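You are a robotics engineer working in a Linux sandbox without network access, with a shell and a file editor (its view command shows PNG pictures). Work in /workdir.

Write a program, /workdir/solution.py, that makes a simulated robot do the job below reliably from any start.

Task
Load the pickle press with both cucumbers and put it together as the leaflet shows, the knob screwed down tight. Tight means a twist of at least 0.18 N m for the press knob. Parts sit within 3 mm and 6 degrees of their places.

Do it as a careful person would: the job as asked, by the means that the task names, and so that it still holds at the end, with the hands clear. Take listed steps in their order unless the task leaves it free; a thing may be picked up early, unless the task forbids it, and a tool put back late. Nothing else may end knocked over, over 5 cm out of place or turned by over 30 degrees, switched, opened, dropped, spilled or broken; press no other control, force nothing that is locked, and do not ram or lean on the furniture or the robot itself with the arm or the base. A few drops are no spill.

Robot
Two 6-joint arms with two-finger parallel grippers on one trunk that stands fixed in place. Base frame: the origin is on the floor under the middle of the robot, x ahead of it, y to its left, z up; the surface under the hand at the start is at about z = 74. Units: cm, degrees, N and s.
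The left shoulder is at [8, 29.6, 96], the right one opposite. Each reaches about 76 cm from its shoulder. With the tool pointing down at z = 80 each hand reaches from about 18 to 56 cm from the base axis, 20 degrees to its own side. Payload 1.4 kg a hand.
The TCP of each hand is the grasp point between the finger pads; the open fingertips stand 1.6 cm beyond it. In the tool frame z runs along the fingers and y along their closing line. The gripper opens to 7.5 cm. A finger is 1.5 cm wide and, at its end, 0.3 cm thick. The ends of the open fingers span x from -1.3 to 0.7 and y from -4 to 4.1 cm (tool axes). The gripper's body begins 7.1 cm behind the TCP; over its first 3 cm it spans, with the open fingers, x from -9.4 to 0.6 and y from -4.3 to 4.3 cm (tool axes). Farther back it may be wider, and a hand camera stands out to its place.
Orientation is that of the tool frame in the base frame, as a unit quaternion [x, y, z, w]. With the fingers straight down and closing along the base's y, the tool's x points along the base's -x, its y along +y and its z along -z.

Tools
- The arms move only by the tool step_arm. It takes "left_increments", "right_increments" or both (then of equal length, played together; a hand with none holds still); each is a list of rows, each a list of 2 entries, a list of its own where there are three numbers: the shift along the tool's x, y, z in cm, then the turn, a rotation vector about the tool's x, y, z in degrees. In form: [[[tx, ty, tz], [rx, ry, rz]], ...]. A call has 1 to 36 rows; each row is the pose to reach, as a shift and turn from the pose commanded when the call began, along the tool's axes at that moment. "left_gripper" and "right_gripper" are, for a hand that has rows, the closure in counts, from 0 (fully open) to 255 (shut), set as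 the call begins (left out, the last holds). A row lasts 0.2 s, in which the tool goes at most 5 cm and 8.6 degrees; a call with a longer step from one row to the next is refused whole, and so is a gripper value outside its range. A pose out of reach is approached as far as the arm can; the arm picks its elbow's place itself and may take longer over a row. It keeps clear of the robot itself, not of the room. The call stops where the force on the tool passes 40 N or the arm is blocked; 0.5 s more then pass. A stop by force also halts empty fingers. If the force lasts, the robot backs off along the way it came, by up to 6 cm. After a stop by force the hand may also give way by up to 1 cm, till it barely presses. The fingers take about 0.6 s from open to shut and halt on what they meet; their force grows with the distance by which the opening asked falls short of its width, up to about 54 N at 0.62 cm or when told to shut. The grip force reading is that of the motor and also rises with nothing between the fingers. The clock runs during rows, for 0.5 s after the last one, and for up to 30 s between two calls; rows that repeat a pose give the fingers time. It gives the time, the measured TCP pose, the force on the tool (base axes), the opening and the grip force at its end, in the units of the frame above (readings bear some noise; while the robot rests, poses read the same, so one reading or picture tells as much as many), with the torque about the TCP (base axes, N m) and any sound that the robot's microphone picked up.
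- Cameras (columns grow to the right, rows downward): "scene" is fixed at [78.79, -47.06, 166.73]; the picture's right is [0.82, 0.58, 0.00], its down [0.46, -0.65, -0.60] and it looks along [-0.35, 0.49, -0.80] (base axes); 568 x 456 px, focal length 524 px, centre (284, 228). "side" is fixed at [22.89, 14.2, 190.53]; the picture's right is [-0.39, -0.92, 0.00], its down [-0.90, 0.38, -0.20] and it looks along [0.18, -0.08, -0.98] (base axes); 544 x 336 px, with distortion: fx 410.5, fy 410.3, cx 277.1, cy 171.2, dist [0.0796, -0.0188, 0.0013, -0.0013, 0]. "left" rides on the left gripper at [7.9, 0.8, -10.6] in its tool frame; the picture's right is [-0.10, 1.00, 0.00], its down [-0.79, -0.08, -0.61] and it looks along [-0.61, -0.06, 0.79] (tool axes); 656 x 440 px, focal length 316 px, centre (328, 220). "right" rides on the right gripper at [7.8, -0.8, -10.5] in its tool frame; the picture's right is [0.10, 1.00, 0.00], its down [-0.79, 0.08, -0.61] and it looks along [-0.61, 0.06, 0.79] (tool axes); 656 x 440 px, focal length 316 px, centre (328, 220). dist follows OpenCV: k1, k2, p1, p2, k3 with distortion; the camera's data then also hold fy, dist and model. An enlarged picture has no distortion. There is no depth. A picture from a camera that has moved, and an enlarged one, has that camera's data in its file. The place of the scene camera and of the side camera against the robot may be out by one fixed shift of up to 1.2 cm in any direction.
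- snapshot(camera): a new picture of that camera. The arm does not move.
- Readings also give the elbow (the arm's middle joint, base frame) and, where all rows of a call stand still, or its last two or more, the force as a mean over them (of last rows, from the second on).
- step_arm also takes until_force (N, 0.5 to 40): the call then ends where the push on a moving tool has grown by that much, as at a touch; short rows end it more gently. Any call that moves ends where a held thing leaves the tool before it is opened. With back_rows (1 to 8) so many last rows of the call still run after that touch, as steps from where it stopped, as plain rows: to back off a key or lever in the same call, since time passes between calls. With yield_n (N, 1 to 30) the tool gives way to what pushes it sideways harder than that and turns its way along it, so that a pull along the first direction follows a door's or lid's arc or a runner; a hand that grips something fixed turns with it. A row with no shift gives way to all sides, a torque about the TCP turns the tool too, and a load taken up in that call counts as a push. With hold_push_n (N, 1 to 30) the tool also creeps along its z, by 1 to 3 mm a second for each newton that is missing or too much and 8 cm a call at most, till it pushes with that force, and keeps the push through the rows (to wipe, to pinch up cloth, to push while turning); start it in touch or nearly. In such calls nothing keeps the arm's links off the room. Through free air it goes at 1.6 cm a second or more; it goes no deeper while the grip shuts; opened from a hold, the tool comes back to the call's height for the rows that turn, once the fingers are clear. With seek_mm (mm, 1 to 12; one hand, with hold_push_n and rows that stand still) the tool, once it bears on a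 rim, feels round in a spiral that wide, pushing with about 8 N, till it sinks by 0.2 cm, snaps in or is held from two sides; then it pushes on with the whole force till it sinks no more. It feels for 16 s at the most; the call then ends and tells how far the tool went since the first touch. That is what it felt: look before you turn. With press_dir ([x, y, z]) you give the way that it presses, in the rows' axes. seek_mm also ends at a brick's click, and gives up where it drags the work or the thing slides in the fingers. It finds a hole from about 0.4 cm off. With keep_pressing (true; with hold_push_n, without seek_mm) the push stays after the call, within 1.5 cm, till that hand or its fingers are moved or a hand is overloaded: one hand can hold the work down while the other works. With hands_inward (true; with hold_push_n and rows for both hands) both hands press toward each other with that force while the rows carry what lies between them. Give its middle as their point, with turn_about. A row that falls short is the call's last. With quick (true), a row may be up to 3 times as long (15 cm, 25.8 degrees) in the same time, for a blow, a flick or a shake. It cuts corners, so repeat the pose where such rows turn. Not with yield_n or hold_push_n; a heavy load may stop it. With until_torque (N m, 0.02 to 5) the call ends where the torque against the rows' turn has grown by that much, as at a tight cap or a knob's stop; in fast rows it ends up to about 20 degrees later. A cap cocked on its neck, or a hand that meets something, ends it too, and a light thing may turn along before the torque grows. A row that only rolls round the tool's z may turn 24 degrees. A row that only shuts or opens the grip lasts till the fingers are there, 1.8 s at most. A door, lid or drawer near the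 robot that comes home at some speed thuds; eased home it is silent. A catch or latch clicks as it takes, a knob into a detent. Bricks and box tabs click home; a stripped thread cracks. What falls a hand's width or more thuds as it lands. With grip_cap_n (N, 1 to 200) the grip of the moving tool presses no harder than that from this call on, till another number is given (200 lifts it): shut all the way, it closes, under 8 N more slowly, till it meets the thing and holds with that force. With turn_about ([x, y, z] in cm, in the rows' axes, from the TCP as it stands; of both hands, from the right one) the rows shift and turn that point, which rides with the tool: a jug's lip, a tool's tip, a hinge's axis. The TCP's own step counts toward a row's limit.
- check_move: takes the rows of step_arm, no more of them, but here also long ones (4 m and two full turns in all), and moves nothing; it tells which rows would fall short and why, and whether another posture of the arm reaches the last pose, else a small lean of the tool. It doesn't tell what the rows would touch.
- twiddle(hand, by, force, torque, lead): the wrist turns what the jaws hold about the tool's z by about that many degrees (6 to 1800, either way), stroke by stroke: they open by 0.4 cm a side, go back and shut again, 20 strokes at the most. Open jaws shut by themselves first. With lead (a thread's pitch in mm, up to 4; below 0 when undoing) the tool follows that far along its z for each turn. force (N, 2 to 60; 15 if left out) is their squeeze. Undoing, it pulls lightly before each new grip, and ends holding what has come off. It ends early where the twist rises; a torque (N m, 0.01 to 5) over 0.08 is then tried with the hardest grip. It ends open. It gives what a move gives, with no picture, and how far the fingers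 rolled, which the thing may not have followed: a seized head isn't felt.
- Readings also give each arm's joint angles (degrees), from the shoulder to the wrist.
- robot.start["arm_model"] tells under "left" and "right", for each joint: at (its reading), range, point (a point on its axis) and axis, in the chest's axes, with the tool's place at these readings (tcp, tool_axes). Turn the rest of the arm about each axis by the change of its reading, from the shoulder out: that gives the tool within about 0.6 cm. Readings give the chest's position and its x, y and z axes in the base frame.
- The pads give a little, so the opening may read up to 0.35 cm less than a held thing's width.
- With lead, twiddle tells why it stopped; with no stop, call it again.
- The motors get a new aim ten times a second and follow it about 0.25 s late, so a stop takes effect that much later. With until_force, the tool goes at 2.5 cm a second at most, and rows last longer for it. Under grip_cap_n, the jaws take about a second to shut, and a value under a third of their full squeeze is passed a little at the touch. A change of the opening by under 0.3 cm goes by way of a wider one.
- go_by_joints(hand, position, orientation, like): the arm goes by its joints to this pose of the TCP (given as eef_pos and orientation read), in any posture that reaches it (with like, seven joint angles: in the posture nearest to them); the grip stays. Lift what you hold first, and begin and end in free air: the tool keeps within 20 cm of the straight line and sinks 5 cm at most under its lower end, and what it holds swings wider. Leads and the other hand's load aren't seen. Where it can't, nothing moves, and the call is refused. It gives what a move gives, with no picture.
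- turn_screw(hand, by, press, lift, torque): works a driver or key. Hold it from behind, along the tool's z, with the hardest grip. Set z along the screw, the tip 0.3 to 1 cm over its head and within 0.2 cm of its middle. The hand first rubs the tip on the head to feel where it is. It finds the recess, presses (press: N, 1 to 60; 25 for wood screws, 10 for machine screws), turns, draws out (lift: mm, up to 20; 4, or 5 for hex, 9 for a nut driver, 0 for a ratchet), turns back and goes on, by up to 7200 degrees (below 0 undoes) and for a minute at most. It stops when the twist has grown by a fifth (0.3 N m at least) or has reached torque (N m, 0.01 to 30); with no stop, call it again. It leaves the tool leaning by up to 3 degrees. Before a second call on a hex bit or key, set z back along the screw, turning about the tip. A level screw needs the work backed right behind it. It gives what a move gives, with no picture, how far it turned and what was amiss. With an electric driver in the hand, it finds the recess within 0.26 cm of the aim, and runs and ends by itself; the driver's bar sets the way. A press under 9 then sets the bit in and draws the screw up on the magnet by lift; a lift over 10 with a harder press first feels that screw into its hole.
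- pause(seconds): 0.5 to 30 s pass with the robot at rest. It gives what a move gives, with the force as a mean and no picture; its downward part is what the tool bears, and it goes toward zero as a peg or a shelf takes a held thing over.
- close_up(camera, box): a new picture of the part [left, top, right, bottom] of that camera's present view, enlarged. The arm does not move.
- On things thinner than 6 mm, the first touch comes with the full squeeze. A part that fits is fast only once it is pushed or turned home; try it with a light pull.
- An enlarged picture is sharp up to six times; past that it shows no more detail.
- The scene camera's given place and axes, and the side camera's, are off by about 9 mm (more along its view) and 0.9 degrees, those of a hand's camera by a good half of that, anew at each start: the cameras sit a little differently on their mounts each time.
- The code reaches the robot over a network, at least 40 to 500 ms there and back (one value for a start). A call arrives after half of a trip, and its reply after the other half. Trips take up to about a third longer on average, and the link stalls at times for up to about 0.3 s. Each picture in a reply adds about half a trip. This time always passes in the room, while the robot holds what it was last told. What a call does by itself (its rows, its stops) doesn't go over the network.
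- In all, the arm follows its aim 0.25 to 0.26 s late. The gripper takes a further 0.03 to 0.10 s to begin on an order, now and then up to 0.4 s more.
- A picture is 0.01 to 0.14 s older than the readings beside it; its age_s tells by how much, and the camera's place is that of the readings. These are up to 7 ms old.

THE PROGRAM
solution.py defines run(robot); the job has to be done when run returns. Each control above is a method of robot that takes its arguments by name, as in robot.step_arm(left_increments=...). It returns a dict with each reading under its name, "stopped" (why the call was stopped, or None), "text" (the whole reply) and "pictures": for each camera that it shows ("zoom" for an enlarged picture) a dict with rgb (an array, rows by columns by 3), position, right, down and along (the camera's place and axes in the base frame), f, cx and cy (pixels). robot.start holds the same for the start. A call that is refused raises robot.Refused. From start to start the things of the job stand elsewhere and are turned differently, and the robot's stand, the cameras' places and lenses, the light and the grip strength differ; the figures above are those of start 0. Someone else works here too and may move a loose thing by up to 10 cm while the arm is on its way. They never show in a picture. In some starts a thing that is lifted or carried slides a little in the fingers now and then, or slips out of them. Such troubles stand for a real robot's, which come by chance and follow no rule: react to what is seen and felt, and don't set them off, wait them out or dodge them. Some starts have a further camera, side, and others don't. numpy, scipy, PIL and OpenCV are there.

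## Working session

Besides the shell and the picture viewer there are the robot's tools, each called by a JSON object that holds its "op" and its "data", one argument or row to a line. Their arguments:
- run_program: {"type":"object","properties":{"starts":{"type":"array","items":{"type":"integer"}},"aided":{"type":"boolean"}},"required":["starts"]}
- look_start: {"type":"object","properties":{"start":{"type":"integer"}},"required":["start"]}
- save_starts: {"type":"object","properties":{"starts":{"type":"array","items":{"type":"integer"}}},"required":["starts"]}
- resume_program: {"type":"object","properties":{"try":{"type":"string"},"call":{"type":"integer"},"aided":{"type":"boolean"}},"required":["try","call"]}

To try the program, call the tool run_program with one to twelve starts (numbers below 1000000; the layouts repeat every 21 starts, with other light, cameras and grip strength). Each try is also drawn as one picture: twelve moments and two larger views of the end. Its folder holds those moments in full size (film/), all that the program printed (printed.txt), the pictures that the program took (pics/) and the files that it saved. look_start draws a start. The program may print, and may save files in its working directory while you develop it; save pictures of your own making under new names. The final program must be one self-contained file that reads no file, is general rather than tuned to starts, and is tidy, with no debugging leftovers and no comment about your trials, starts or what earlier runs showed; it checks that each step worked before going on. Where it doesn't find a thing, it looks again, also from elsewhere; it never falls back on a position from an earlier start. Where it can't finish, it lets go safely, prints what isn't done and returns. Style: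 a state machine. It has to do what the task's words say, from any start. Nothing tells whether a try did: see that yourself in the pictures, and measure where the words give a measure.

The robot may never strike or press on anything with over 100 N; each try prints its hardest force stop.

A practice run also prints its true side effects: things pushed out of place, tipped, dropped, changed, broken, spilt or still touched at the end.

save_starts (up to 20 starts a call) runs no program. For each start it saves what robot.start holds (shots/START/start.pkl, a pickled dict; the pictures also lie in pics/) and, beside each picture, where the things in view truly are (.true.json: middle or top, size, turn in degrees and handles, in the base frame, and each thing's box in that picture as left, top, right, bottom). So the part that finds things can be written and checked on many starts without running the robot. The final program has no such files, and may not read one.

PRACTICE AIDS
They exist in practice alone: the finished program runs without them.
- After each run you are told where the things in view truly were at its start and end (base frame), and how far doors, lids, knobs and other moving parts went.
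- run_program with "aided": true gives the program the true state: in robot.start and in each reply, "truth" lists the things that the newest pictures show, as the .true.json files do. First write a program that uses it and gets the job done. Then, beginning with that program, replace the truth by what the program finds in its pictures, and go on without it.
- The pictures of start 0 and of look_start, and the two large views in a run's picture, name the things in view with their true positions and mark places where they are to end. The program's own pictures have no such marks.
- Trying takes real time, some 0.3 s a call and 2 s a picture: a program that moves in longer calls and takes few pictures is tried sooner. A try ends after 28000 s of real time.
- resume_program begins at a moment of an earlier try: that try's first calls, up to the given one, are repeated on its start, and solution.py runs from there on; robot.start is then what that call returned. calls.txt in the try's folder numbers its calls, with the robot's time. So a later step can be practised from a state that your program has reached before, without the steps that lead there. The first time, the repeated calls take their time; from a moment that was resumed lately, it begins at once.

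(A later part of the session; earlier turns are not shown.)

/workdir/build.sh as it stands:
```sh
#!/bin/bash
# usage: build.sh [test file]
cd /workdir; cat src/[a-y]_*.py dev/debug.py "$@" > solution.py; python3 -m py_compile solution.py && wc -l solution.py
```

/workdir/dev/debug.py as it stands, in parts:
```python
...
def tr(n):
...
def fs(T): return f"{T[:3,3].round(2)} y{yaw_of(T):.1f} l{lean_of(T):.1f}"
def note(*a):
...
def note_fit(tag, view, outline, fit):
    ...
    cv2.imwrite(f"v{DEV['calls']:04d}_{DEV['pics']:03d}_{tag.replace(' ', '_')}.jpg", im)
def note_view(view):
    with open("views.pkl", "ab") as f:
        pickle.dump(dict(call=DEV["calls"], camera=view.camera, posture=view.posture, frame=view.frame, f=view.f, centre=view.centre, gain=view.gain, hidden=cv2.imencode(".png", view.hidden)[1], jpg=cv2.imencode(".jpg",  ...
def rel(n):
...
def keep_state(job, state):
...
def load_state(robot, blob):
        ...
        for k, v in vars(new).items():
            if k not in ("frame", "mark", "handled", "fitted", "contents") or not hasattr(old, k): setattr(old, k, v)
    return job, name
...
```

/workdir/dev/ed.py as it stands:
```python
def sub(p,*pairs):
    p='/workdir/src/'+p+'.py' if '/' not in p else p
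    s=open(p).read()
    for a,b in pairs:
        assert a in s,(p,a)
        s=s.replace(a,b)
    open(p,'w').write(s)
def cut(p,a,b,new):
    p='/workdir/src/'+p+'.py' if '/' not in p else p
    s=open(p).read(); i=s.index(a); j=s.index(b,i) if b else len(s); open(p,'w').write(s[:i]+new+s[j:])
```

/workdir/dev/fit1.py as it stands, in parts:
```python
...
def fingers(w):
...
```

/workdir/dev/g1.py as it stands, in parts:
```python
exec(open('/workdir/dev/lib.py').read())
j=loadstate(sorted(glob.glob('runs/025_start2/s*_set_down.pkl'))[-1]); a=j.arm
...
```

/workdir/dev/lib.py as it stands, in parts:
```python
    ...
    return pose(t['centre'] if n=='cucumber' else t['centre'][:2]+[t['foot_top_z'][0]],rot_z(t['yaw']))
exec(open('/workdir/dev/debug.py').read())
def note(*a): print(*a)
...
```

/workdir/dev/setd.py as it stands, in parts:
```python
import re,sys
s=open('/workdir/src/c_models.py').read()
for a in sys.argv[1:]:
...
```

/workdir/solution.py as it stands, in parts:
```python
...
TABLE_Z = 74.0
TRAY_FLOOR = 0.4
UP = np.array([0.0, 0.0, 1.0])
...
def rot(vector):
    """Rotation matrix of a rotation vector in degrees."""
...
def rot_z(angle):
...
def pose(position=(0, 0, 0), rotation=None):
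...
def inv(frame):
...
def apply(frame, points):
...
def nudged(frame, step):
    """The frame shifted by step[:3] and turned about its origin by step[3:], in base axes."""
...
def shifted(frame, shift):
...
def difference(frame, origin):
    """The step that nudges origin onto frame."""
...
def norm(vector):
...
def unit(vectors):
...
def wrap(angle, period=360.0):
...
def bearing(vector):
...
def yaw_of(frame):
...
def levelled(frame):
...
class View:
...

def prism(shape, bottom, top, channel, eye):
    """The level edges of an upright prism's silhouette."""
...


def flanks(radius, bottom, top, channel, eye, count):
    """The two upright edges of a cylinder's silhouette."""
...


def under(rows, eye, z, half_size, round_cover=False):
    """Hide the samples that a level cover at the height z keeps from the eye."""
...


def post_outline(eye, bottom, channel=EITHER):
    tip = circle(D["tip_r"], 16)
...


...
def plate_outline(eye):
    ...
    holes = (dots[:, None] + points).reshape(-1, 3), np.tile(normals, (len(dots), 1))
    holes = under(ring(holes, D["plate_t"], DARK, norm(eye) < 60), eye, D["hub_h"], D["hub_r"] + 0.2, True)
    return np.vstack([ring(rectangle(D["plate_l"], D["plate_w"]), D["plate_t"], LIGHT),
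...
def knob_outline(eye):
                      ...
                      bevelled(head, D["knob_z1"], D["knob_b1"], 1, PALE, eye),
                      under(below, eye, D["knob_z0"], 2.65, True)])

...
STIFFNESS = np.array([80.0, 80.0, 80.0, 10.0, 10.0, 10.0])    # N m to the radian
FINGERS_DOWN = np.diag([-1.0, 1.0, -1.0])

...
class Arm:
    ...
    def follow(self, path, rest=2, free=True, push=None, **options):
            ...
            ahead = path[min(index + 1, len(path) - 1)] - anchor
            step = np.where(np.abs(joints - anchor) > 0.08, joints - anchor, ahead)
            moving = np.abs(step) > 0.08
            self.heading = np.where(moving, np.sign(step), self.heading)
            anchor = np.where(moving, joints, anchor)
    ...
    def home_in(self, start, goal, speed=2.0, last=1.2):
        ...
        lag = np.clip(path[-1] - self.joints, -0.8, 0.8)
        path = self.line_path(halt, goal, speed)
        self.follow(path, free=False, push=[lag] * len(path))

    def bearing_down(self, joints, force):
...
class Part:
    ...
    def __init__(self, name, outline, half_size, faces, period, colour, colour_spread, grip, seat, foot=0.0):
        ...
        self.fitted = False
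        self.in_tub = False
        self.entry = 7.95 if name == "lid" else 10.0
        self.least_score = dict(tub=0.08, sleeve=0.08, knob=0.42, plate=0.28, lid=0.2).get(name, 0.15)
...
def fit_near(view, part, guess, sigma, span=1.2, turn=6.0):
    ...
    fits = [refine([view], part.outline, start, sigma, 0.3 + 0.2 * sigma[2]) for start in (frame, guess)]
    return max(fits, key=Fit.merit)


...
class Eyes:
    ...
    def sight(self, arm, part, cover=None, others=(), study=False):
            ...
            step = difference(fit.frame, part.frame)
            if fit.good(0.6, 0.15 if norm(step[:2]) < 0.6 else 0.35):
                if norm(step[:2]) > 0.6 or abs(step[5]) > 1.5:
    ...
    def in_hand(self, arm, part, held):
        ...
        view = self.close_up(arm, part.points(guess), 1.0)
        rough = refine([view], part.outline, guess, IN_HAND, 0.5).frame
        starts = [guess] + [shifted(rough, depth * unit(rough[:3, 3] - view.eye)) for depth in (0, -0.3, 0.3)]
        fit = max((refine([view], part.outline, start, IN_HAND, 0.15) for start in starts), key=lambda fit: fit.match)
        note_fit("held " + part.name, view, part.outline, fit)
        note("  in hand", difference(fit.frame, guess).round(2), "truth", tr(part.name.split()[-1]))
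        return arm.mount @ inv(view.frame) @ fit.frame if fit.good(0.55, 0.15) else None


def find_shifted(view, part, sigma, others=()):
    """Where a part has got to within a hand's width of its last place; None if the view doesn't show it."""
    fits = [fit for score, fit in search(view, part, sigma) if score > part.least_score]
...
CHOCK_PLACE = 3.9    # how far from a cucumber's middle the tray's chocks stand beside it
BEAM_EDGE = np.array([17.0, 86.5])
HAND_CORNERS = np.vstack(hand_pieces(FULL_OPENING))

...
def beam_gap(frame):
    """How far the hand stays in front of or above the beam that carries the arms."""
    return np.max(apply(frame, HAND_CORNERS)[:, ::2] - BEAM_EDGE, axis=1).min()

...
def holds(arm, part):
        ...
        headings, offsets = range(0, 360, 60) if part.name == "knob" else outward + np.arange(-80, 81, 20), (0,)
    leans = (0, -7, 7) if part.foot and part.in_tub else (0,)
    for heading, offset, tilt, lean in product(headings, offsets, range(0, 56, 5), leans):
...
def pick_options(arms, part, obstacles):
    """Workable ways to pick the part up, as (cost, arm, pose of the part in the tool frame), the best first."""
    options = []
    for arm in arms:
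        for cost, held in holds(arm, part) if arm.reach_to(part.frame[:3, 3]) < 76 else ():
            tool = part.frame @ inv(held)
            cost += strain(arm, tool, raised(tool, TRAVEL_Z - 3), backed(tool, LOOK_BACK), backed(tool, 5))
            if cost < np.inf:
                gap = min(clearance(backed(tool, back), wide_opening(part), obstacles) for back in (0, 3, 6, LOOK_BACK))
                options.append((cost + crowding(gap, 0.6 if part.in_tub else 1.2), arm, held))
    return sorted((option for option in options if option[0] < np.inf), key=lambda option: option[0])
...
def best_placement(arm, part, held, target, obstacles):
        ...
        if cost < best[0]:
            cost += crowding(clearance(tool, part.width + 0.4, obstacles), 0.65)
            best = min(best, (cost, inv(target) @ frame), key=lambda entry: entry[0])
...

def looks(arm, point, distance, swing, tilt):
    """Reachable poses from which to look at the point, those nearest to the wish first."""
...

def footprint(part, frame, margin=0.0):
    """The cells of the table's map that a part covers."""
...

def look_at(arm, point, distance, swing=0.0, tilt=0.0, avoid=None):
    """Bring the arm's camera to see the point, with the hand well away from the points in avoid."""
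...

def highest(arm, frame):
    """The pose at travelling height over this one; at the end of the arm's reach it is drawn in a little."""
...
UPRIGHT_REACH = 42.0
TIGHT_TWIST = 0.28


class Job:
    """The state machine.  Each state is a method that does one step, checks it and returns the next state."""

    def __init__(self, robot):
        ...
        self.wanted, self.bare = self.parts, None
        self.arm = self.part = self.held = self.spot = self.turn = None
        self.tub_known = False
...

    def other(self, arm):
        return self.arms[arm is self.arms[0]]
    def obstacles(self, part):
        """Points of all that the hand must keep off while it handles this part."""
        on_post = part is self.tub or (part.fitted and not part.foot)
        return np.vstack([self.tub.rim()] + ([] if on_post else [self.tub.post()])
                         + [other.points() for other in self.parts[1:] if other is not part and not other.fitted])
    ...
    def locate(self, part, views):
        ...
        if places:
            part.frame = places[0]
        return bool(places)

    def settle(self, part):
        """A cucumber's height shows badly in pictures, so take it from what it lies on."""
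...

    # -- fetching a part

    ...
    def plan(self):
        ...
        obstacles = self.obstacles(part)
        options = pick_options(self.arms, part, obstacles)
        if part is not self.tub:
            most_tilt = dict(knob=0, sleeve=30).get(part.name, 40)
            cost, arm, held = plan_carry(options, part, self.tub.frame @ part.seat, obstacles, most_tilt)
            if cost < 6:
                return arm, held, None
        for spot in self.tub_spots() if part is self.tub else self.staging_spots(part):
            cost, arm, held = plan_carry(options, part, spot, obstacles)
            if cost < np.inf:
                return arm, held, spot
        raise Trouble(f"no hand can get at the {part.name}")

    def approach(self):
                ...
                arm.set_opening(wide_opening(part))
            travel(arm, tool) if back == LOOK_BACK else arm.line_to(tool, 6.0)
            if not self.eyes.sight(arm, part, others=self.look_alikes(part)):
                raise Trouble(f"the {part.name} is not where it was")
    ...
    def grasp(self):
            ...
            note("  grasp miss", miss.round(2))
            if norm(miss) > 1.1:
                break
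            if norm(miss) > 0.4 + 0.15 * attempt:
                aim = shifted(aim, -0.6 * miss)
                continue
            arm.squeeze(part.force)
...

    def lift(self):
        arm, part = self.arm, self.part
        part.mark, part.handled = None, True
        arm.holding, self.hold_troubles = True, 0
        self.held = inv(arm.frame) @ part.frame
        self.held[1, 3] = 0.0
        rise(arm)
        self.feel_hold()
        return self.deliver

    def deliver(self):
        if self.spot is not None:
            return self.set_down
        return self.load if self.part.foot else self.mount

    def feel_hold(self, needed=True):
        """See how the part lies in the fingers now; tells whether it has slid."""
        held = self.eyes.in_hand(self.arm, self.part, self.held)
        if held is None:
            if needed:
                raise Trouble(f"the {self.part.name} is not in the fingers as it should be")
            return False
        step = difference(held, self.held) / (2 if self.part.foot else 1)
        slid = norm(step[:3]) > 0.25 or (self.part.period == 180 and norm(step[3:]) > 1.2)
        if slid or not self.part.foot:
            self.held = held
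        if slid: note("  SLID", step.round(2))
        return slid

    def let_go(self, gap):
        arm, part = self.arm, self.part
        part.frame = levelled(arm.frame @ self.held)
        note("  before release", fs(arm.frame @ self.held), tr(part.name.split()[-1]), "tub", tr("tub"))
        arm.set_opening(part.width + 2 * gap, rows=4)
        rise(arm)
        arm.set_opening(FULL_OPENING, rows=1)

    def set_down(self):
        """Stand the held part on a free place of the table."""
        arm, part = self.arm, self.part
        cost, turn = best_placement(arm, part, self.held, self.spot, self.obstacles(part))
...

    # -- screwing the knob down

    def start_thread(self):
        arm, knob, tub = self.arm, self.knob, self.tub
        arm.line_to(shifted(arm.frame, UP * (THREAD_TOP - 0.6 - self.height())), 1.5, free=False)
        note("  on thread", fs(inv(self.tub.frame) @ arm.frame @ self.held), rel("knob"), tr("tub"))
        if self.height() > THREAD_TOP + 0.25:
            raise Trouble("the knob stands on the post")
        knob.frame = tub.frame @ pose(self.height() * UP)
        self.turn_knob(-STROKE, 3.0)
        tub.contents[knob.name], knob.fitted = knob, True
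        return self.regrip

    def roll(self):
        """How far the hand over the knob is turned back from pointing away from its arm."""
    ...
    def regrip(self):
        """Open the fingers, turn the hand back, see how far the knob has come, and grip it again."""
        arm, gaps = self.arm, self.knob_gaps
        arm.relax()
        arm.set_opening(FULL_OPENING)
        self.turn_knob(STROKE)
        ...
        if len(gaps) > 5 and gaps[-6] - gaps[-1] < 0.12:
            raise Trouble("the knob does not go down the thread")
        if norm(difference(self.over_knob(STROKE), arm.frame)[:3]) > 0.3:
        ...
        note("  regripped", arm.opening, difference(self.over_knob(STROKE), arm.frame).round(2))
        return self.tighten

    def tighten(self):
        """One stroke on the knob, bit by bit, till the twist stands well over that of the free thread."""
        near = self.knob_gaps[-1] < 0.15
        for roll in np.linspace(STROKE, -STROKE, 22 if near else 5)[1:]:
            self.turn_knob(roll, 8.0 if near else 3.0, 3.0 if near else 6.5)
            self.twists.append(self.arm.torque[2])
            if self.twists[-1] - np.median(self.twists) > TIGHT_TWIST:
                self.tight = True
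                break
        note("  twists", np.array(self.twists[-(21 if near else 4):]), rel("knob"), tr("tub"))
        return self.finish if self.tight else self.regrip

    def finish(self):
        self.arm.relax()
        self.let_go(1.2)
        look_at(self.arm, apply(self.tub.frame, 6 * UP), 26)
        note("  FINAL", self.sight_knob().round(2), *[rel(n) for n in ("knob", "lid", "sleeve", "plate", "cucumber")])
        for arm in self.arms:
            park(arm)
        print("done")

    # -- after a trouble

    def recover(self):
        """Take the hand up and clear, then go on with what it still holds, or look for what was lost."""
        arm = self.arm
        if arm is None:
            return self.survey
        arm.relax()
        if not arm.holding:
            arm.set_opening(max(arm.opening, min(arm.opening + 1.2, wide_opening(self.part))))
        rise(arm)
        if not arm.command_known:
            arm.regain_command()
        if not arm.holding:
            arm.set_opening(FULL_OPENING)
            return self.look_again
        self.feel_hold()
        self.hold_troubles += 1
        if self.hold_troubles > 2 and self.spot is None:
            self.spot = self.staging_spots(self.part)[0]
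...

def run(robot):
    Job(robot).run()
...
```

```bash
cd /workdir && cp -r src /tmp/src_027 && cat > /tmp/e.py <<'E'
exec(open('/workdir/dev/ed.py').read())
# ---- arm: dead zones
sub('e_arm',("""            step = np.where(np.abs(joints - anchor) > 0.08, joints - anchor, ahead)
            moving = np.abs(step) > 0.08
""","""            step = np.where(np.abs(joints - anchor) > LEAST_TURN, joints - anchor, ahead)
            moving = np.abs(step) > LEAST_TURN
"""),
("FINGERS_DOWN =","LEAST_TURN = np.array([0.08, 0.08, 0.25, 0.08, 0.08, 0.08])    # the elbow jumps when it breaks loose\nFINGERS_DOWN ="),
("""        path = self.line_path(halt, goal, speed)
        self.follow(path, free=False, push=[lag] * len(path))""","""        path = self.line_path(halt, goal, speed)
        lag *= (path[-1] - self.joints) * self.heading > LEAST_TURN
        self.follow(path, free=False, push=[lag] * len(path))"""))
# ---- covers
cut('c_models','def under(','def post_outline','''def covered(points, eye, z, half_size, round_cover=False):
    """Which of the points a level cover at the height z keeps from the eye."""
    crossing = (points + (eye - points) * ((z - points[:, 2]) / (eye[2] - points[:, 2] + 1e-9))[:, None])[:, :2]
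    reach = np.linalg.norm(crossing / half_size, ord=2 if round_cover else np.inf, axis=1)
    return (points[:, 2] < z) & (eye[2] > z) & (reach < 1)


def under_disc(rows, eye, z, radius):
    rows[:, 10] *= ~covered(rows[:, :3], eye, z, radius, True)
    return rows


''')
sub('c_models',('under(ring(holes, D["plate_t"], DARK, norm(eye) < 60), eye, D["hub_h"], D["hub_r"] + 0.2, True)','under_disc(ring(holes, D["plate_t"], DARK, norm(eye) < 60), eye, D["hub_h"], D["hub_r"] + 0.2)'),
 ('under(below, eye, D["knob_z0"], 2.65, True)','under_disc(below, eye, D["knob_z0"], 2.65)'))
cut('c_models','def prism(','def flanks','')
sub('e_arm',("FINGERS_DOWN =","BEAM_TOP = np.array([4.5, 0.0, 86.5])    # the middle of the top of the beam that carries the arms\nBEAM_HALF_SIZE = np.array([12.5, 41.0])\nFINGERS_DOWN ="))
sub('h_eyes',("""        note_view(view)
""","""        view.hide(rectangle(*BEAM_HALF_SIZE)[0] + BEAM_TOP)
        note_view(view)
"""),
("if fit.good(0.6, 0.15 if norm(step[:2]) < 0.6 else 0.35):","if fit.good(0.6, 0.35) or (norm(step[:2]) < 0.6 and fit.match > 0.6 and fit.merit() > 0.27):"))
cut('h_eyes','        rough = refine([view], part.outline, guess, IN_HAND','        note_fit("held','''        rough = refine([view], part.outline, guess, IN_HAND, 0.5)
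        if rough.match < 0.75:
            slides = [arm.frame @ pose(PAD + out * UP, rot([0, pitch, 0])) @ pose(-PAD) @ held @ pose(rotation=rot_z(turn))
                      for out, pitch, turn in product((0, 0.7), (0, -8, 8, -18, 18), part.turns(10, 10))]
            fits = [refine([view], part.outline, start, 2 * IN_HAND, 0.6) for start in slides]
            rough = max([rough] + [fit for fit in fits if fit.good(rough.match + 0.15, 0.15)], key=lambda fit: fit.match)
        along = unit(rough.frame[:3, 3] - view.eye)
        starts = [guess] + [shifted(rough.frame, depth * along) for depth in (0, -0.3, 0.3)]
        fit = max((refine([view], part.outline, start, IN_HAND, 0.15) for start in starts), key=lambda fit: fit.match)
''')
sub('g_parts',("    return max(fits, key=Fit.merit)\n","    return fits[0] if fits[0].merit() > 1.05 * fits[1].merit() else fits[1]\n"),
("""        self.in_tub = False
""","""        self.in_tub = self.on_post = self.at_seat = False
        self.refuted = []                   # places where it was looked for in vain
        self.mishaps = self.misfits = 0
"""))
# ---- plan
sub('i_plan',("BEAM_EDGE = np.array([17.0, 86.5])\n",""),
("np.max(apply(frame, HAND_CORNERS)[:, ::2] - BEAM_EDGE, axis=1).min()","np.max((apply(frame, HAND_CORNERS) - BEAM_TOP)[:, ::2] - [BEAM_HALF_SIZE[0], 0], axis=1).min()"),
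("leans = (0, -7, 7) if","leans = (0, -6, 6, -10, 10) if"),
("clearance(tool, part.width + 0.4, obstacles), 0.65)","clearance(tool, part.width + 0.7, obstacles), 0.65)"),
("""the best first.\"\"\"
    options = []
""","""the best first.

    After a mishap with the part, chance has a say, so that the next try differs from the last.
    \"\"\"
    options, chance = [], np.random.default_rng(part.mishaps)
"""),
("                options.append((cost + crowding(gap, 0.6 if part.in_tub else 1.2), arm, held))","                cost += crowding(gap, 0.6 if part.in_tub else 1.2) + chance.uniform(0, min(part.mishaps, 2))\n                options.append((cost, arm, held))"))
cut('i_plan','def looks(','def footprint','''def looks(arm, point, distance, swing, tilt, covers):
    """Reachable poses from which the point shows past the level covers, those nearest to the wish first."""
    outward, options = bearing(point - arm.chain.base), []
    scene = point + np.vstack([circle(radius, 12)[0] for radius in (1, 8)])
    covers = [(pose(BEAM_TOP), BEAM_HALF_SIZE), *covers]
    for more, turn, lean in product((0, 6, 12, 20, 30), (0, -20, 20, -40, 40, -60, 60), range(0, 51, 10)):
        frame = looking_pose(arm, point, distance + more, outward + swing + turn, lean)
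        if frame[2, 3] > TRAVEL_Z - 1:
            eye = apply(frame, arm.mount[:3, 3])
            hidden = np.any([covered(apply(inv(cover), scene), apply(inv(cover), eye), 0, half_size)
                             for cover, half_size in covers], axis=0).mean()
            cost = 8 * hidden + more / 8 + (turn / 50) ** 2 + ((lean - tilt) / 15) ** 2 + strain(arm, frame)
            options.append((cost, frame))
    return [frame for cost, frame in sorted(options, key=lambda option: option[0]) if cost < np.inf]


''')
cut('j_moves','def look_at(','def highest','''def look_at(arm, point, distance, swing=0.0, tilt=0.0, avoid=None, covers=()):
    """Bring the arm's camera to see the point, keeping the hand well away from the points in avoid."""
    frames = (frame for frame in looks(arm, point, distance, swing, tilt, covers)
              if avoid is None or clearance(frame, FULL_OPENING, avoid) > 8)
    for frame in islice(frames, 20):
        path = route(arm, frame)
        clear = avoid is None or all(clearance(arm.chain.forward(joints), FULL_OPENING, avoid) > 6 for joints in path)
        if clear and arm.can_follow(path):
            arm.follow(path)
            return
    raise Trouble(f"the {arm.side} hand has nowhere to look from")


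''')
# ---- job
cut('k_job','        self.arm = self.part = self.held','    def other(','''        self.arm = self.part = self.held = self.pick_pose = self.spot = self.turn = None
        self.tub_known = False
        self.knob_gaps, self.twists = [], []
        self.tight = False
        self.troubles = self.hold_troubles = 0

    def run(self, state=None):
        state = state or self.survey
        for _ in range(MOST_STEPS):
            if state is None or self.troubles > MOST_TROUBLES:
                break
            note("STATE", state.__name__, self.part and self.part.name, self.arm and self.arm.side)
            keep_state(self, state)
            try:
                state = state()
            except Trouble as trouble:
                note("TROUBLE", trouble)
                print("trouble:", trouble)
                self.troubles += 1
                state = self.recover
        self.withdraw()
        self.report()

''')
sub('k_job',("TIGHT_TWIST = 0.28\n","TIGHT_TWIST = 0.28\nMOST_STEPS = 300\nMOST_TROUBLES = 8\nMOST_MISFITS = 4\n"),
("        on_post = part is self.tub or (part.fitted and not part.foot)\n",""),
("([] if on_post else","([] if part is self.tub or part.on_post else"),
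("""            part.frame = places[0]
""","""            part.frame = min(places, key=lambda place: sum(norm((place - old)[:2, 3]) < 2.5 for old in part.refuted))
"""))
cut('k_job','    def settle(','    # -- fetching','''    def offset(self, part):
        """The step from the part's seat to the part, in the tub's axes."""
        step = difference(inv(self.tub.frame) @ part.frame, part.seat)
        step[5] = wrap(step[5], 180) if part.period == 180 else 0.0
        return step

    def settle(self, part):
        """Work out what the part rests on.  That also gives a cucumber's height, which shows badly in pictures."""
        if part is self.tub:
            part.grip_height = 9.5 if "sleeve" in part.contents else 7.6
            return
        step = self.offset(part)
        part.in_tub = np.all(np.abs(part.seat[:2, 3] + step[:2]) < self.tub.half_size)
        part.on_post = not part.foot and norm(step[:2]) < 1.2
        part.at_seat = norm(step[:2]) < 1.6 and abs(step[5]) < 15
        if part.foot:
            on_table = part.handled and not part.in_tub and self.bare[footprint(part, part.frame)].mean() > 0.7
            part.frame[2, 3] = TABLE_Z + part.foot + (0 if on_table else TRAY_FLOOR)

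    def choose_step(self):
        tub, self.spot = self.tub, None
        waiting = [part for part in self.parts[1:] if not part.fitted and part.misfits < MOST_MISFITS]
        if not waiting:
            return None
        reach = min(arm.reach_to(tub.frame[:3, 3]) for arm in self.arms)
        if reach > UPRIGHT_REACH + (1.0 if tub.contents else 0.0) and "knob" not in tub.contents:
            self.part, self.tub_known = tub, False
            return self.approach
        if not self.tub_known:
            self.part = tub
            return self.study_tub
        self.part = waiting[0]
        return self.approach

    def study_tub(self):
        """Look at the tub from all sides with both hands, which calibrates the arms where it matters."""
        sightings = 0
        for self.arm in self.arms[::-1]:
            park(self.other(self.arm))
            for distance, swing, tilt in ((30, 0, 0), (27, 50, 15), (32, 0, 35), (27, -50, 15)):
                look_at(self.arm, apply(self.tub.frame, 4 * UP), distance, swing, tilt)
                sightings += self.eyes.sight(self.arm, self.tub, study=True)
        if sightings < 5:
            raise Trouble("the tub is not where it was")
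        note("errors", *[arm.errors.round(2) for arm in self.arms])
        self.tub_known = True
        return self.choose_step

''')
sub('k_job',("""            if cost < 6:
                return arm, held, None
        for spot in self.tub_spots() if part is self.tub else self.staging_spots(part):
            cost, arm, held = plan_carry(options, part, spot, obstacles)
            if cost < np.inf:
                return arm, held, spot
        raise""","""            direct = (arm, held, None) if cost < np.inf else None
            if direct and (cost < 6 or part.at_seat or part.staged > 1):
                return direct
        spots = self.tub_spots() if part is self.tub else [] if part.at_seat else self.staging_spots(part)
        for spot in spots:
            cost, arm, held = plan_carry(options, part, spot, obstacles)
            if cost < np.inf:
                return arm, held, spot
        if direct:
            return direct
        raise"""),
("""        options = pick_options(self.arms, part, obstacles)
""","""        options, direct = pick_options(self.arms, part, obstacles), None
"""),
("""            travel(arm, tool) if back == LOOK_BACK else arm.line_to(tool, 6.0)
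""","""            arm.follow(route(arm, tool) if back == LOOK_BACK else arm.line_path(arm.frame, tool, 6.0))
"""),
("""            if norm(miss) > 1.1:
                break
            if norm(miss) > 0.4 + 0.15 * attempt:
                aim = shifted(aim, -0.6 * miss)
""","""            if norm(miss) > 0.4 + 0.15 * attempt:
                aim = shifted(aim, -0.25 * unit(miss))
"""))
sub('g_parts',("self.mishaps = self.misfits = 0","self.mishaps = self.misfits = self.staged = 0"))
cut('k_job','    def lift(','    # -- screwing','''    def lift(self):
        """Take the part up; one that only needs setting right stays where it is."""
        arm, part = self.arm, self.part
        part.mark, part.handled = None, True
        arm.holding, self.hold_troubles, self.pick_pose = True, 0, arm.frame
        self.held = inv(arm.frame) @ part.frame
        if part.foot:
            across = self.held[:3, 1] * np.sign(self.held[1, 1])
            self.held[:3, :3] = rot(np.degrees(np.cross(across, [0, 1, 0]))) @ self.held[:3, :3]
        self.held[1, 3] = 0.0
        if part.at_seat:
            self.feel_hold(close=True)
            self.turn = pose(rotation=rot_z(yaw_of(inv(self.tub.frame) @ part.frame) - self.offset(part)[5]))
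            return self.bed if part.foot else self.regrip if part is self.knob else self.lower
        rise(arm)
        self.tub.contents.pop(part.name, None)
        self.feel_hold()
        return self.deliver

    def deliver(self):
        if self.spot is not None:
            return self.set_down
        return self.load if self.part.foot else self.mount

    def feel_hold(self, close=False):
        """See how the part lies in the fingers; tells whether it has slid.

        Close to the tub, whose edges may mislead, only a marked slide counts.
        """
        part = self.part
        held = self.eyes.in_hand(self.arm, part, self.held)
        if held is None:
            if close:
                return False
            raise Trouble(f"the {part.name} is not in the fingers as it should be")
        step = difference(held, self.held) / (1.6 if part.foot else 1)
        slid = norm(step[:3]) > 0.33 or (part.period == 180 and norm(step[3:]) > 1.6)
        if slid or not (part.foot or close):
            self.held = held
        if slid: note("  SLID", step.round(2))
        return slid

    def let_go(self, gap):
        arm, part = self.arm, self.part
        part.frame = levelled(arm.frame @ self.held)
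        note("  before release", fs(arm.frame @ self.held), tr(part.name.split()[-1]), "tub", tr("tub"))
        arm.relax()
        arm.set_opening(part.width + 2 * gap, rows=4)
        note("  opened", rel(part.name.split()[-1]), "tub", tr("tub"))
        rise(arm)
        arm.set_opening(FULL_OPENING, rows=1)

    def set_down(self):
        """Stand the held part on a free place of the table."""
        arm, part = self.arm, self.part
        _, turn = best_placement(arm, part, self.held, self.spot, self.obstacles(part))
        if turn is None:
            raise Trouble(f"the {part.name} cannot be set down as it is held")
        target = self.spot @ turn
        travel(arm, shifted(target @ inv(self.held), 2.0 * UP))
        self.feel_hold()
        arm.line_to(shifted(target @ inv(self.held), -0.3 * UP), 2.0, free=False)
        self.let_go(1.0)
        part.staged += 1
        return self.choose_step

    # -- building the press

    def sight_tub(self, arm, holder=None):
        """Find the tub with the arm's camera, past what the holder holds; tells whether it has moved."""
        before = self.tub.frame
        cover = holder and self.part.points(holder.frame @ self.held)
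        self.tub_known = self.eyes.sight(arm, self.tub, cover)
        if not self.tub_known:
            raise Trouble("the tub is not where it was")
        step = difference(self.tub.frame, before)
        return norm(step[:2]) > 0.8 or abs(step[5]) > 4

    def choose_turn(self):
        """Choose which way round the held part goes onto its seat."""
        part = self.part
        _, self.turn = best_placement(self.arm, part, self.held, self.tub.frame @ part.seat, self.obstacles(part))
        if self.turn is None:
            raise Trouble(f"the {part.name} cannot go into the press as it is held")

    def tool_at(self, height, shift=(0, 0), turn=0.0):
        """The tool pose that holds the part over its seat, that high above the tub's foot."""
        place = pose([*(self.part.seat[:2, 3] + shift), height], rot_z(turn))
        return self.tub.frame @ place @ self.turn @ inv(self.held)

    def height(self):
        """How high the held part is above the tub's foot."""
        return (inv(self.tub.frame) @ self.arm.frame @ self.held)[2, 3]

    def load(self):
        """Bring the held cucumber over its place, looking at the tub twice on the way down."""
        self.choose_turn()
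        travel(self.arm, self.tool_at(POST_TOP + 2.2))
        if self.sight_tub(self.arm, self.arm):
            return self.load
        self.feel_hold()
        self.arm.line_to(self.tool_at(7.7), 6.0)
        self.feel_hold(close=True)
        return self.load if self.sight_tub(self.arm, self.arm) else self.bed

    def bed(self):
        """Lay the held cucumber down beside the post."""
        arm, bottom = self.arm, self.part.seat[2, 3]
        self.choose_turn()
        self.tub.mark = None
        if self.part.at_seat:
            arm.line_to(self.tool_at(bottom + 2.8), 3.0, free=False)
        arm.home_in(self.tool_at(max(self.height(), bottom + 2.8)), arm.poised(self.tool_at(bottom), 0.6))
        arm.trim(self.tool_at(bottom), self.held[:3, 3], 0.07, 3)
        arm.dip(self.height() - bottom + 0.35)
        note("  down", fs(inv(self.tub.frame) @ arm.frame @ self.held), rel("cucumber"), tr("tub"))
        self.let_go(0.4)
        return self.check

    def mount(self):
        """Bring the held part's bore right over the post.  A wide part hides the tub, so the other hand looks."""
        arm, part, tub = self.arm, self.part, self.tub
        self.choose_turn()
        looker = self.other(arm) if part.half_size[1] > 5 else arm
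        travel(arm, self.tool_at(POST_TOP + 4.0))
        self.feel_hold()
        before = tub.frame
        if looker is not arm:
            frame = arm.frame @ self.held
            look_at(looker, apply(tub.frame, 7 * UP), 32, wrap(40 * self.hold_troubles, 120), 35,
                    np.vstack(arm.bodies() + [part.points(frame)]), [(frame, part.half_size)])
        moved = self.sight_tub(looker, arm)
        note("  RELATIVE", part.name, "old", fs(inv(before) @ arm.frame @ self.held), "new", fs(inv(tub.frame) @ arm.frame @ self.held), rel(part.name))
        park(self.other(arm))
        if moved:
            return self.mount
        if looker is not arm:
            tub.frame = nudged(before, difference(tub.frame, before) / 2)
        tub.mark = None
        arm.home_in(arm.frame, arm.poised(self.tool_at(part.entry), 0.8))
        if self.feel_hold(close=True):
            arm.line_to(arm.poised(self.tool_at(part.entry), 0.8), 1.5, free=False)
        arm.trim(self.tool_at(part.entry), self.held[:3, 3], 0.07, 4)
        note("  over post", fs(inv(tub.frame) @ arm.frame @ self.held), rel(part.name), tr("tub"))
        arm.dip(self.height() - part.entry + 0.3)
        note("  dipped", fs(inv(tub.frame) @ arm.frame @ self.held), rel(part.name), tr("tub"))
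        return self.start_thread if part is self.knob else self.lower

    def work_down(self, goal, enough):
        """Slide the held part down the post till it is below enough, and wiggle it if it catches."""
        arm, part = self.arm, self.part
        for width in (0, 0.2, 0.35, 0.55):
            if self.feel_hold(close=True):
                arm.line_to(self.tool_at(self.height() + 0.3), 1.0, free=False)
            elif width:
                level = max(goal, self.height() - 1.0)
                wiggle = [self.tool_at(level, width * np.sin(phase / 2) * rot_z(115 * phase)[:2, 0],
                                       8 * width * np.sin(phase)) for phase in np.linspace(0, 2 * np.pi, 25)]
                arm.follow([arm.joints_for(frame) for frame in wiggle], free=False)
            arm.line_to(self.tool_at(goal), 1.5, free=False)
            note("  lowered", width, fs(inv(self.tub.frame) @ arm.frame @ self.held), rel(part.name), tr("tub"))
            if self.height() < enough:
                return
        raise Trouble(f"the {part.name} does not go down the post")

    def lower(self):
        """Work the held part over the end of what it goes onto, and on down to its seat."""
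        entry, bottom = self.part.entry, self.part.seat[2, 3]
        if self.height() > entry - 0.6:
            self.work_down(entry - 1.3, entry - 0.6)
        self.work_down(bottom - 0.5, bottom + 0.3)
        self.let_go(0.8)
        return self.check

    def check(self):
        """See whether the part just put in sits in its place; laying one cucumber may also have shifted the other."""
        arm, tub = self.arm, self.tub
        park(self.other(arm))
        tub.contents[self.part.name] = self.part
        look_at(arm, apply(tub.frame, 4 * UP), 26, wrap(40 * self.part.mishaps, 120))
        self.sight_tub(arm)
        for part in [part for part in tub.contents.values() if part is self.part or part.foot and self.part.foot]:
            height = part.frame[2, 3] - tub.frame[2, 3] if part is self.knob else part.seat[2, 3]
            part.frame, part.fitted = tub.frame @ pose([*part.seat[:2, 3], height]), False
            if not self.eyes.sight(arm, part, others=self.look_alikes(part)):
                self.part = tub.contents.pop(part.name)
                raise Trouble(f"the {part.name} is not in its place")
            step = self.offset(part)
            if part.foot:
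                part.fitted = norm(step[:2]) < 0.25 + 0.015 * part.misfits and abs(step[5]) < 5
            else:
                part.fitted = norm(step[:3]) < 0.4 and abs(step[5]) < 5 and (self.tight or part is not self.knob)
            part.misfits += not part.fitted
            note("  CHECK", part.name, part.fitted, step.round(2), rel(part.name.split()[-1]))
        return self.choose_step

''')
cut('k_job','    def start_thread(','    def roll(','''    def start_thread(self):
        """Work the held knob down onto the thread and give it its first half turn."""
        self.work_down(THREAD_TOP - 0.6, THREAD_TOP + 0.25)
        self.knob.frame = self.tub.frame @ pose(self.height() * UP)
        self.arm.holding = False
        self.turn_knob(-STROKE, 3.0)
        return self.regrip

''')
sub('k_job',("""        arm, gaps = self.arm, self.knob_gaps
""","""        arm, gaps = self.arm, self.knob_gaps
        self.tub.contents["knob"], self.tight = self.knob, False
"""),("""            raise Trouble("the knob does not go down the thread")""","""            gaps.clear()
            raise Trouble("the knob does not go down the thread")"""),
("""        return self.tighten
""","""        if abs(arm.opening - self.knob.width) > 0.8:
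            raise Trouble("the fingers did not close on the knob")
        return self.tighten
"""))
cut('k_job','    def tighten(','def run(robot)','''    def tighten(self):
        """One stroke on the knob, bit by bit, till the twist stands well over that of the free thread.

        Near the end the hand bears down harder, so that the table keeps the tub from turning along.
        """
        near, extra = self.knob_gaps[-1] < 0.15, np.zeros(3)
        for roll in np.linspace(STROKE, -STROKE, 22 if near else 5)[1:]:
            press = (8.0 if near else 3.0) + 25 * max(extra[-1], 0)
            self.turn_knob(roll, press, 3.0 if near else 6.5)
            self.twists.append(self.arm.torque[2])
            extra = np.r_[extra[1:], self.twists[-1] - np.median(self.twists)]
            self.tight = extra[-1] > TIGHT_TWIST or extra.min() > 0.8 * TIGHT_TWIST
            if self.tight:
                note("  twists", np.array(self.twists[-(21 if near else 4):]), rel("knob"), tr("tub"))
                self.let_go(1.2)
                note("  FINAL", *[rel(n) for n in ("knob", "lid", "sleeve", "plate", "cucumber")])
                return self.check
        note("  twists", np.array(self.twists[-(21 if near else 4):]), rel("knob"), tr("tub"))
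        return self.regrip

    # -- after a trouble

    def recover(self):
        """Take the hand up and clear, then go on with what it still holds, or look for what was lost."""
        for arm in self.arms:
            if not arm.command_known:
                arm.regain_command()
        arm, part = self.arm, self.part
        if arm is None:
            return self.survey
        part.mishaps += 1
        arm.relax()
        if not arm.holding:
            self.draw_back()
            return self.look_again
        if part.at_seat:
            return self.put_back
        rise(arm)
        park(self.other(arm))
        self.hold_troubles += 1
        if self.hold_troubles > 2:
            return self.put_back
        self.feel_hold()
        return self.deliver

    def draw_back(self):
        """Take the empty hand away from whatever lies between its fingers."""
        arm = self.arm
        arm.set_opening(max(arm.opening, min(arm.opening + 1.2, wide_opening(self.part))))
        rise(arm)
        arm.set_opening(FULL_OPENING)

    def put_back(self):
        """Set the held part down where it was picked up, to begin afresh."""
        if not self.part.at_seat:
            travel(self.arm, shifted(self.pick_pose, 3.0 * UP))
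        self.arm.line_to(self.pick_pose, 2.0, free=False)
        frame = self.part.frame
        self.let_go(0.5 if self.part.in_tub else 1.0)
        self.part.frame = frame
        return self.look_again

    def look_again(self):
        """Look for the part where it was last seen; failing that, all over the table."""
        arm, part = self.arm, self.part
        note("LOOK AGAIN", part.name, tr(part.name.split()[-1]))
        part.mark = None
        park(self.other(arm))
        for distance, swing in ((28, 0), (36, 40)):
            look_at(arm, part.frame[:3, 3], distance, swing)
            if self.eyes.sight(arm, part, others=self.look_alikes(part)):
                self.settle(part)
                return self.check if part.at_seat and self.tub_known else self.choose_step
        part.refuted.append(part.frame)
        self.wanted = [part]
        return self.survey

    # -- the end

    def withdraw(self):
        """Put down whatever is still held, and take both hands away."""
        if self.arm and self.arm.holding:
            with suppress(Trouble):
                self.put_back()
        if self.arm and not self.arm.holding:
            with suppress(Trouble):
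                self.arm.relax()
                self.draw_back()
        for arm in self.arms:
            with suppress(Trouble):
                park(arm)

    def report(self):
        undone = [f"the {part.name} is not in its place" for part in self.parts[1:] if not part.fitted]
        if not self.tight:
            undone.append("the knob is not tight")
        print("not done: " + "; ".join(undone) if undone else "done: the press is loaded and screwed tight")


''')
sub('dev/debug.py',('"fitted", "contents")','"fitted", "contents", "in_tub", "on_post", "at_seat", "refuted", "mishaps", "misfits", "staged")'))
sub('dev/lib.py',('"fitted", "contents")','"fitted", "contents", "in_tub", "on_post", "at_seat", "refuted", "mishaps", "misfits", "staged")'))
E
python3 /tmp/e.py && ./build.sh && python3 -m pyflakes solution.py 2>&1 | head; grep -h regripped runs/027*/notes.txt | awk '{print $4}' | sort -n | sed -n '1p;$p'
```

```text
2164 solution.py
python3.13: No module named pyflakes
4.86
4.9
```

{"op": "run_program", "data": {
  "starts": [3,7,0,1,4,8,10,12],
  "aided": true
}}

```text
start 3: the program ran to its end; ended at 699 s after 363 calls; force stops 0; side effects: none; picture: runs/029_start3/film.png
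truly, at the start (base frame, cm): pickle tub middle [53.0, 6.4, 79.0], turned -98.0 degrees; cucumber middle [55.0, 42.0, 75.7], turned -3.0 degrees; cucumber middle [53.5, 36.3, 75.7], turned -3.0 degrees; press plate middle [53.6, 26.3, 75.8], turned -3.0 degrees; press sleeve middle [54.0, -30.4, 75.8], turned -113.0 degrees; press lid middle [54.5, -15.1, 75.5], turned 0.0 degrees; press knob middle [38.2, -4.0, 75.6], turned -122.0 degrees; oak tray middle [54.5, -19.7, 74.6], turned -90.0 degrees; cucumber tray middle [53.9, 32.3, 74.6], turned -93.0 degrees
truly, at the end (base frame, cm): pickle tub middle [30.9, 12.4, 79.0], turned -100.0 degrees; cucumber middle [34.0, 11.8, 75.7], turned -100.0 degrees; cucumber middle [27.6, 12.8, 75.7], turned -100.0 degrees; press plate middle [30.8, 12.3, 78.3], turned -100.0 degrees; press sleeve middle [30.9, 12.4, 81.1], turned -48.0 degrees; press lid middle [55.3, -14.8, 75.6], turned 3.0 degrees; press knob middle [38.2, -4.0, 75.6], turned -122.0 degrees; cucumber tray middle [53.9, 32.3, 74.6], turned -93.0 degrees; oak tray middle [54.5, -19.7, 74.6], turned -90.0 degrees
trouble: it slipped out of the right hand
trouble: it slipped out of the right hand
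trouble: the left hand has nowhere to look from
trouble: the left hand has nowhere to look from
trouble: the left hand has nowhere to look from
trouble: the left hand has nowhere to look from
trouble: the left hand has nowhere to look from
trouble: the left hand has nowhere to look from
trouble: the left hand has nowhere to look from
not done: the lid is not in its place; the knob is not in its place; the knob is not tight

start 7: the program ran to its end; ended at 937 s after 479 calls; force stops 0; side effects: none; picture: runs/029_start7/film.png
truly, at the start (base frame, cm): pickle tub middle [52.2, 11.1, 79.0], turned -83.0 degrees; cucumber middle [53.7, 46.4, 75.7], turned 3.0 degrees; cucumber middle [52.8, 40.6, 75.7], turned 3.0 degrees; press plate middle [54.0, 30.6, 75.8], turned 3.0 degrees; press sleeve middle [38.1, 2.7, 75.4], turned 77.0 degrees; press lid middle [54.5, -10.1, 75.5], turned 0.0 degrees; press knob middle [59.1, -33.4, 75.6], turned 129.0 degrees; cucumber tray middle [53.7, 36.6, 74.6], turned -87.0 degrees; oak tray middle [54.5, -14.7, 74.6], turned -90.0 degrees
truly, at the end (base frame, cm): pickle tub middle [30.3, 5.2, 79.0], turned -95.0 degrees; cucumber middle [27.2, 5.3, 75.7], turned -96.0 degrees; cucumber middle [33.6, 4.8, 75.7], turned -95.0 degrees; press plate middle [30.3, 5.2, 78.3], turned -94.0 degrees; press sleeve middle [30.3, 5.1, 81.1], turned -4.0 degrees; press lid middle [30.3, 5.2, 80.5], turned 85.0 degrees; press knob middle [30.3, 5.2, 84.2], turned 81.0 degrees; cucumber tray middle [53.7, 36.6, 74.6], turned -87.0 degrees
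trouble: the sleeve is not where it was
done: the press is loaded and screwed tight

start 0: the program ran to its end; ended at 990 s after 506 calls; force stops 0; side effects: none; picture: runs/029_start0/film.png
truly, at the start (base frame, cm): pickle tub middle [38.6, 17.5, 79.0], turned -178.0 degrees; cucumber middle [53.3, 56.6, 75.7], turned -7.0 degrees; cucumber middle [51.4, 51.1, 75.7], turned -7.0 degrees; press plate middle [50.8, 41.1, 75.8], turned -7.0 degrees; press sleeve middle [40.8, -20.5, 75.4], turned -26.0 degrees; press lid middle [54.5, -0.1, 75.5], turned 0.0 degrees; press knob middle [58.2, -26.1, 75.6], turned 114.0 degrees; cucumber tray middle [51.5, 47.0, 74.6], turned -97.0 degrees
truly, at the end (base frame, cm): pickle tub middle [45.0, 19.9, 79.0], turned -179.0 degrees; cucumber middle [44.9, 16.6, 75.7], turned 2.0 degrees; cucumber middle [44.8, 23.2, 75.7], turned 1.0 degrees; press plate middle [45.0, 19.9, 78.3], turned 1.0 degrees; press sleeve middle [44.9, 19.9, 81.1], turned 51.0 degrees; press lid middle [44.9, 19.9, 80.5], turned 1.0 degrees; press knob middle [45.0, 19.9, 84.2], turned -176.0 degrees; cucumber tray middle [51.5, 47.0, 74.6], turned -97.0 degrees
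done: the press is loaded and screwed tight

start 1: the program ran to its end; ended at 904 s after 449 calls; force stops 0; side effects: none; picture: runs/029_start1/film.png
truly, at the start (base frame, cm): pickle tub middle [53.4, 2.3, 79.0], turned 94.0 degrees; cucumber middle [53.6, 37.9, 75.7], turned -3.0 degrees; cucumber middle [52.2, 32.2, 75.7], turned -3.0 degrees; press plate middle [52.3, 22.2, 75.8], turned -3.0 degrees; press sleeve middle [35.6, -31.3, 75.4], turned -157.0 degrees; press lid middle [53.7, -20.1, 75.5], turned -1.0 degrees; press knob middle [44.2, -32.4, 76.0], turned -76.0 degrees; oak tray middle [53.6, -24.7, 74.6], turned -91.0 degrees; cucumber tray middle [52.6, 28.2, 74.6], turned -93.0 degrees
truly, at the end (base frame, cm): pickle tub middle [30.1, 2.2, 79.0], turned 80.0 degrees; cucumber middle [27.0, 2.9, 75.7], turned -102.0 degrees; cucumber middle [33.4, 1.6, 75.7], turned -101.0 degrees; press plate middle [30.1, 2.3, 78.3], turned -100.0 degrees; press sleeve middle [30.2, 2.3, 81.1], turned -121.0 degrees; press lid middle [30.2, 2.3, 80.5], turned 80.0 degrees; press knob middle [30.1, 2.2, 84.2], turned -70.0 degrees; cucumber tray middle [52.5, 28.1, 74.6], turned -93.0 degrees; oak tray middle [53.6, -24.7, 74.6], turned -91.0 degrees
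done: the press is loaded and screwed tight

start 4: the program ran to its end; ended at 1037 s after 434 calls; force stops 0; side effects: none; picture: runs/029_start4/film.png
truly, at the start (base frame, cm): pickle tub middle [55.5, 1.5, 79.0], turned -83.0 degrees; cucumber middle [52.8, 39.5, 75.7], turned -8.0 degrees; cucumber middle [50.8, 34.0, 75.7], turned -8.0 degrees; press plate middle [50.0, 24.0, 75.8], turned -8.0 degrees; press sleeve middle [44.5, -29.1, 75.8], turned -62.0 degrees; press lid middle [52.2, -19.0, 75.5], turned 1.0 degrees; press knob middle [39.9, -5.7, 75.6], turned 147.0 degrees; cucumber tray middle [50.8, 29.9, 74.6], turned -98.0 degrees; oak tray middle [52.3, -23.6, 74.6], turned -89.0 degrees
truly, at the end (base frame, cm): pickle tub middle [34.1, 15.5, 79.0], turned -98.0 degrees; cucumber middle [30.9, 15.8, 75.7], turned -98.0 degrees; cucumber middle [36.8, 14.6, 75.7], turned -97.0 degrees; press plate middle [34.1, 15.4, 78.3], turned -97.0 degrees; press sleeve middle [34.1, 15.4, 81.1], turned 43.0 degrees; press lid middle [34.0, 15.4, 80.5], turned 82.0 degrees; press knob middle [34.1, 15.5, 84.9], turned -37.0 degrees; cucumber tray middle [52.6, 30.5, 74.6], turned -94.0 degrees; oak tray middle [52.3, -23.6, 74.6], turned -89.0 degrees
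trouble: step_arm was refused: row 5 steps farther than a row can; nothing moved
trouble: the right arm cannot reach that far
trouble: the right arm cannot reach that far
trouble: the right arm cannot reach that far
trouble: the right arm cannot reach that far
trouble: the right arm cannot reach that far
trouble: the right arm cannot reach that far
trouble: the right arm cannot reach that far
trouble: the right arm cannot reach that far
not done: the first cucumber is not in its place; the knob is not in its place; the knob is not tight

start 8: the program ran to its end; ended at 1034 s after 539 calls; force stops 0; side effects: none; picture: runs/029_start8/film.png
truly, at the start (base frame, cm): pickle tub middle [45.4, 16.2, 79.0], turned 166.0 degrees; cucumber middle [45.6, 51.7, 75.7], turned 10.0 degrees; cucumber middle [45.4, 45.8, 75.7], turned 10.0 degrees; press plate middle [47.7, 36.0, 75.8], turned 10.0 degrees; press sleeve middle [47.2, -30.3, 75.4], turned 138.0 degrees; press lid middle [49.5, -5.1, 75.5], turned 0.0 degrees; press knob middle [55.2, -17.8, 76.0], turned 131.0 degrees; cucumber tray middle [46.7, 42.0, 74.6], turned -80.0 degrees
truly, at the end (base frame, cm): pickle tub middle [45.7, 17.1, 79.0], turned 165.0 degrees; cucumber middle [44.5, 13.5, 75.7], turned -16.0 degrees; cucumber middle [46.4, 20.0, 75.7], turned -15.0 degrees; press plate middle [45.6, 17.1, 78.3], turned -15.0 degrees; press sleeve middle [45.6, 17.1, 81.1], turned -136.0 degrees; press lid middle [45.7, 17.1, 80.5], turned -16.0 degrees; press knob middle [45.7, 17.1, 84.2], turned 176.0 degrees; cucumber tray middle [46.7, 41.9, 74.6], turned -80.0 degrees
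not done: the second cucumber is not in its place

start 10: the program ran to its end; ended at 981 s after 486 calls; force stops 0; side effects: none; picture: runs/029_start10/film.png
truly, at the start (base frame, cm): pickle tub middle [52.7, -0.2, 79.0], turned -91.0 degrees; cucumber middle [53.9, 37.4, 75.7], turned -3.0 degrees; cucumber middle [52.4, 31.8, 75.7], turned -3.0 degrees; press plate middle [52.6, 21.7, 75.8], turned -3.0 degrees; press sleeve middle [42.6, -41.6, 75.4], turned -21.0 degrees; press lid middle [52.6, -19.9, 75.5], turned 0.0 degrees; press knob middle [55.3, -41.8, 75.6], turned 130.0 degrees; oak tray middle [52.7, -24.5, 74.6], turned -90.0 degrees; cucumber tray middle [52.8, 27.7, 74.6], turned -93.0 degrees
truly, at the end (base frame, cm): pickle tub middle [31.5, -0.4, 79.0], turned -95.0 degrees; cucumber middle [28.4, 0.0, 75.7], turned -95.0 degrees; cucumber middle [34.6, -0.8, 75.7], turned -95.0 degrees; press plate middle [31.5, -0.3, 78.3], turned -95.0 degrees; press sleeve middle [31.5, -0.4, 81.1], turned 32.0 degrees; press lid middle [31.6, -0.4, 80.5], turned 85.0 degrees; press knob middle [31.5, -0.4, 84.2], turned 123.0 degrees; cucumber tray middle [52.8, 27.7, 74.6], turned -93.0 degrees; oak tray middle [52.7, -24.5, 74.6], turned -90.0 degrees
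done: the press is loaded and screwed tight

start 12: the program ran to its end; ended at 893 s after 444 calls; force stops 0; side effects: none; picture: runs/029_start12/film.png
truly, at the start (base frame, cm): pickle tub middle [41.3, 20.4, 79.0], turned -1.0 degrees; cucumber middle [48.9, 53.1, 75.7], turned -11.0 degrees; cucumber middle [46.6, 47.8, 75.7], turned -11.0 degrees; press plate middle [45.2, 37.8, 75.8], turned -11.0 degrees; press sleeve middle [53.6, 7.9, 75.4], turned 104.0 degrees; press lid middle [49.5, -5.1, 75.5], turned 0.0 degrees; press knob middle [46.2, -31.1, 75.6], turned 177.0 degrees; cucumber tray middle [46.3, 43.7, 74.6], turned -101.0 degrees; oak tray middle [49.5, -9.7, 74.6], turned -90.0 degrees
truly, at the end (base frame, cm): pickle tub middle [41.3, 20.6, 79.0], turned -1.0 degrees; cucumber middle [41.2, 17.6, 75.7], turned -1.0 degrees; cucumber middle [41.3, 23.7, 75.7], turned -1.0 degrees; press plate middle [41.3, 20.6, 78.3], turned -2.0 degrees; press sleeve middle [41.3, 20.6, 81.1], turned 118.0 degrees; press lid middle [41.4, 20.5, 80.5], turned -1.0 degrees; press knob middle [41.3, 20.6, 84.2], turned -112.0 degrees; cucumber tray middle [46.3, 43.7, 74.6], turned -101.0 degrees
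done: the press is loaded and screwed tight
```

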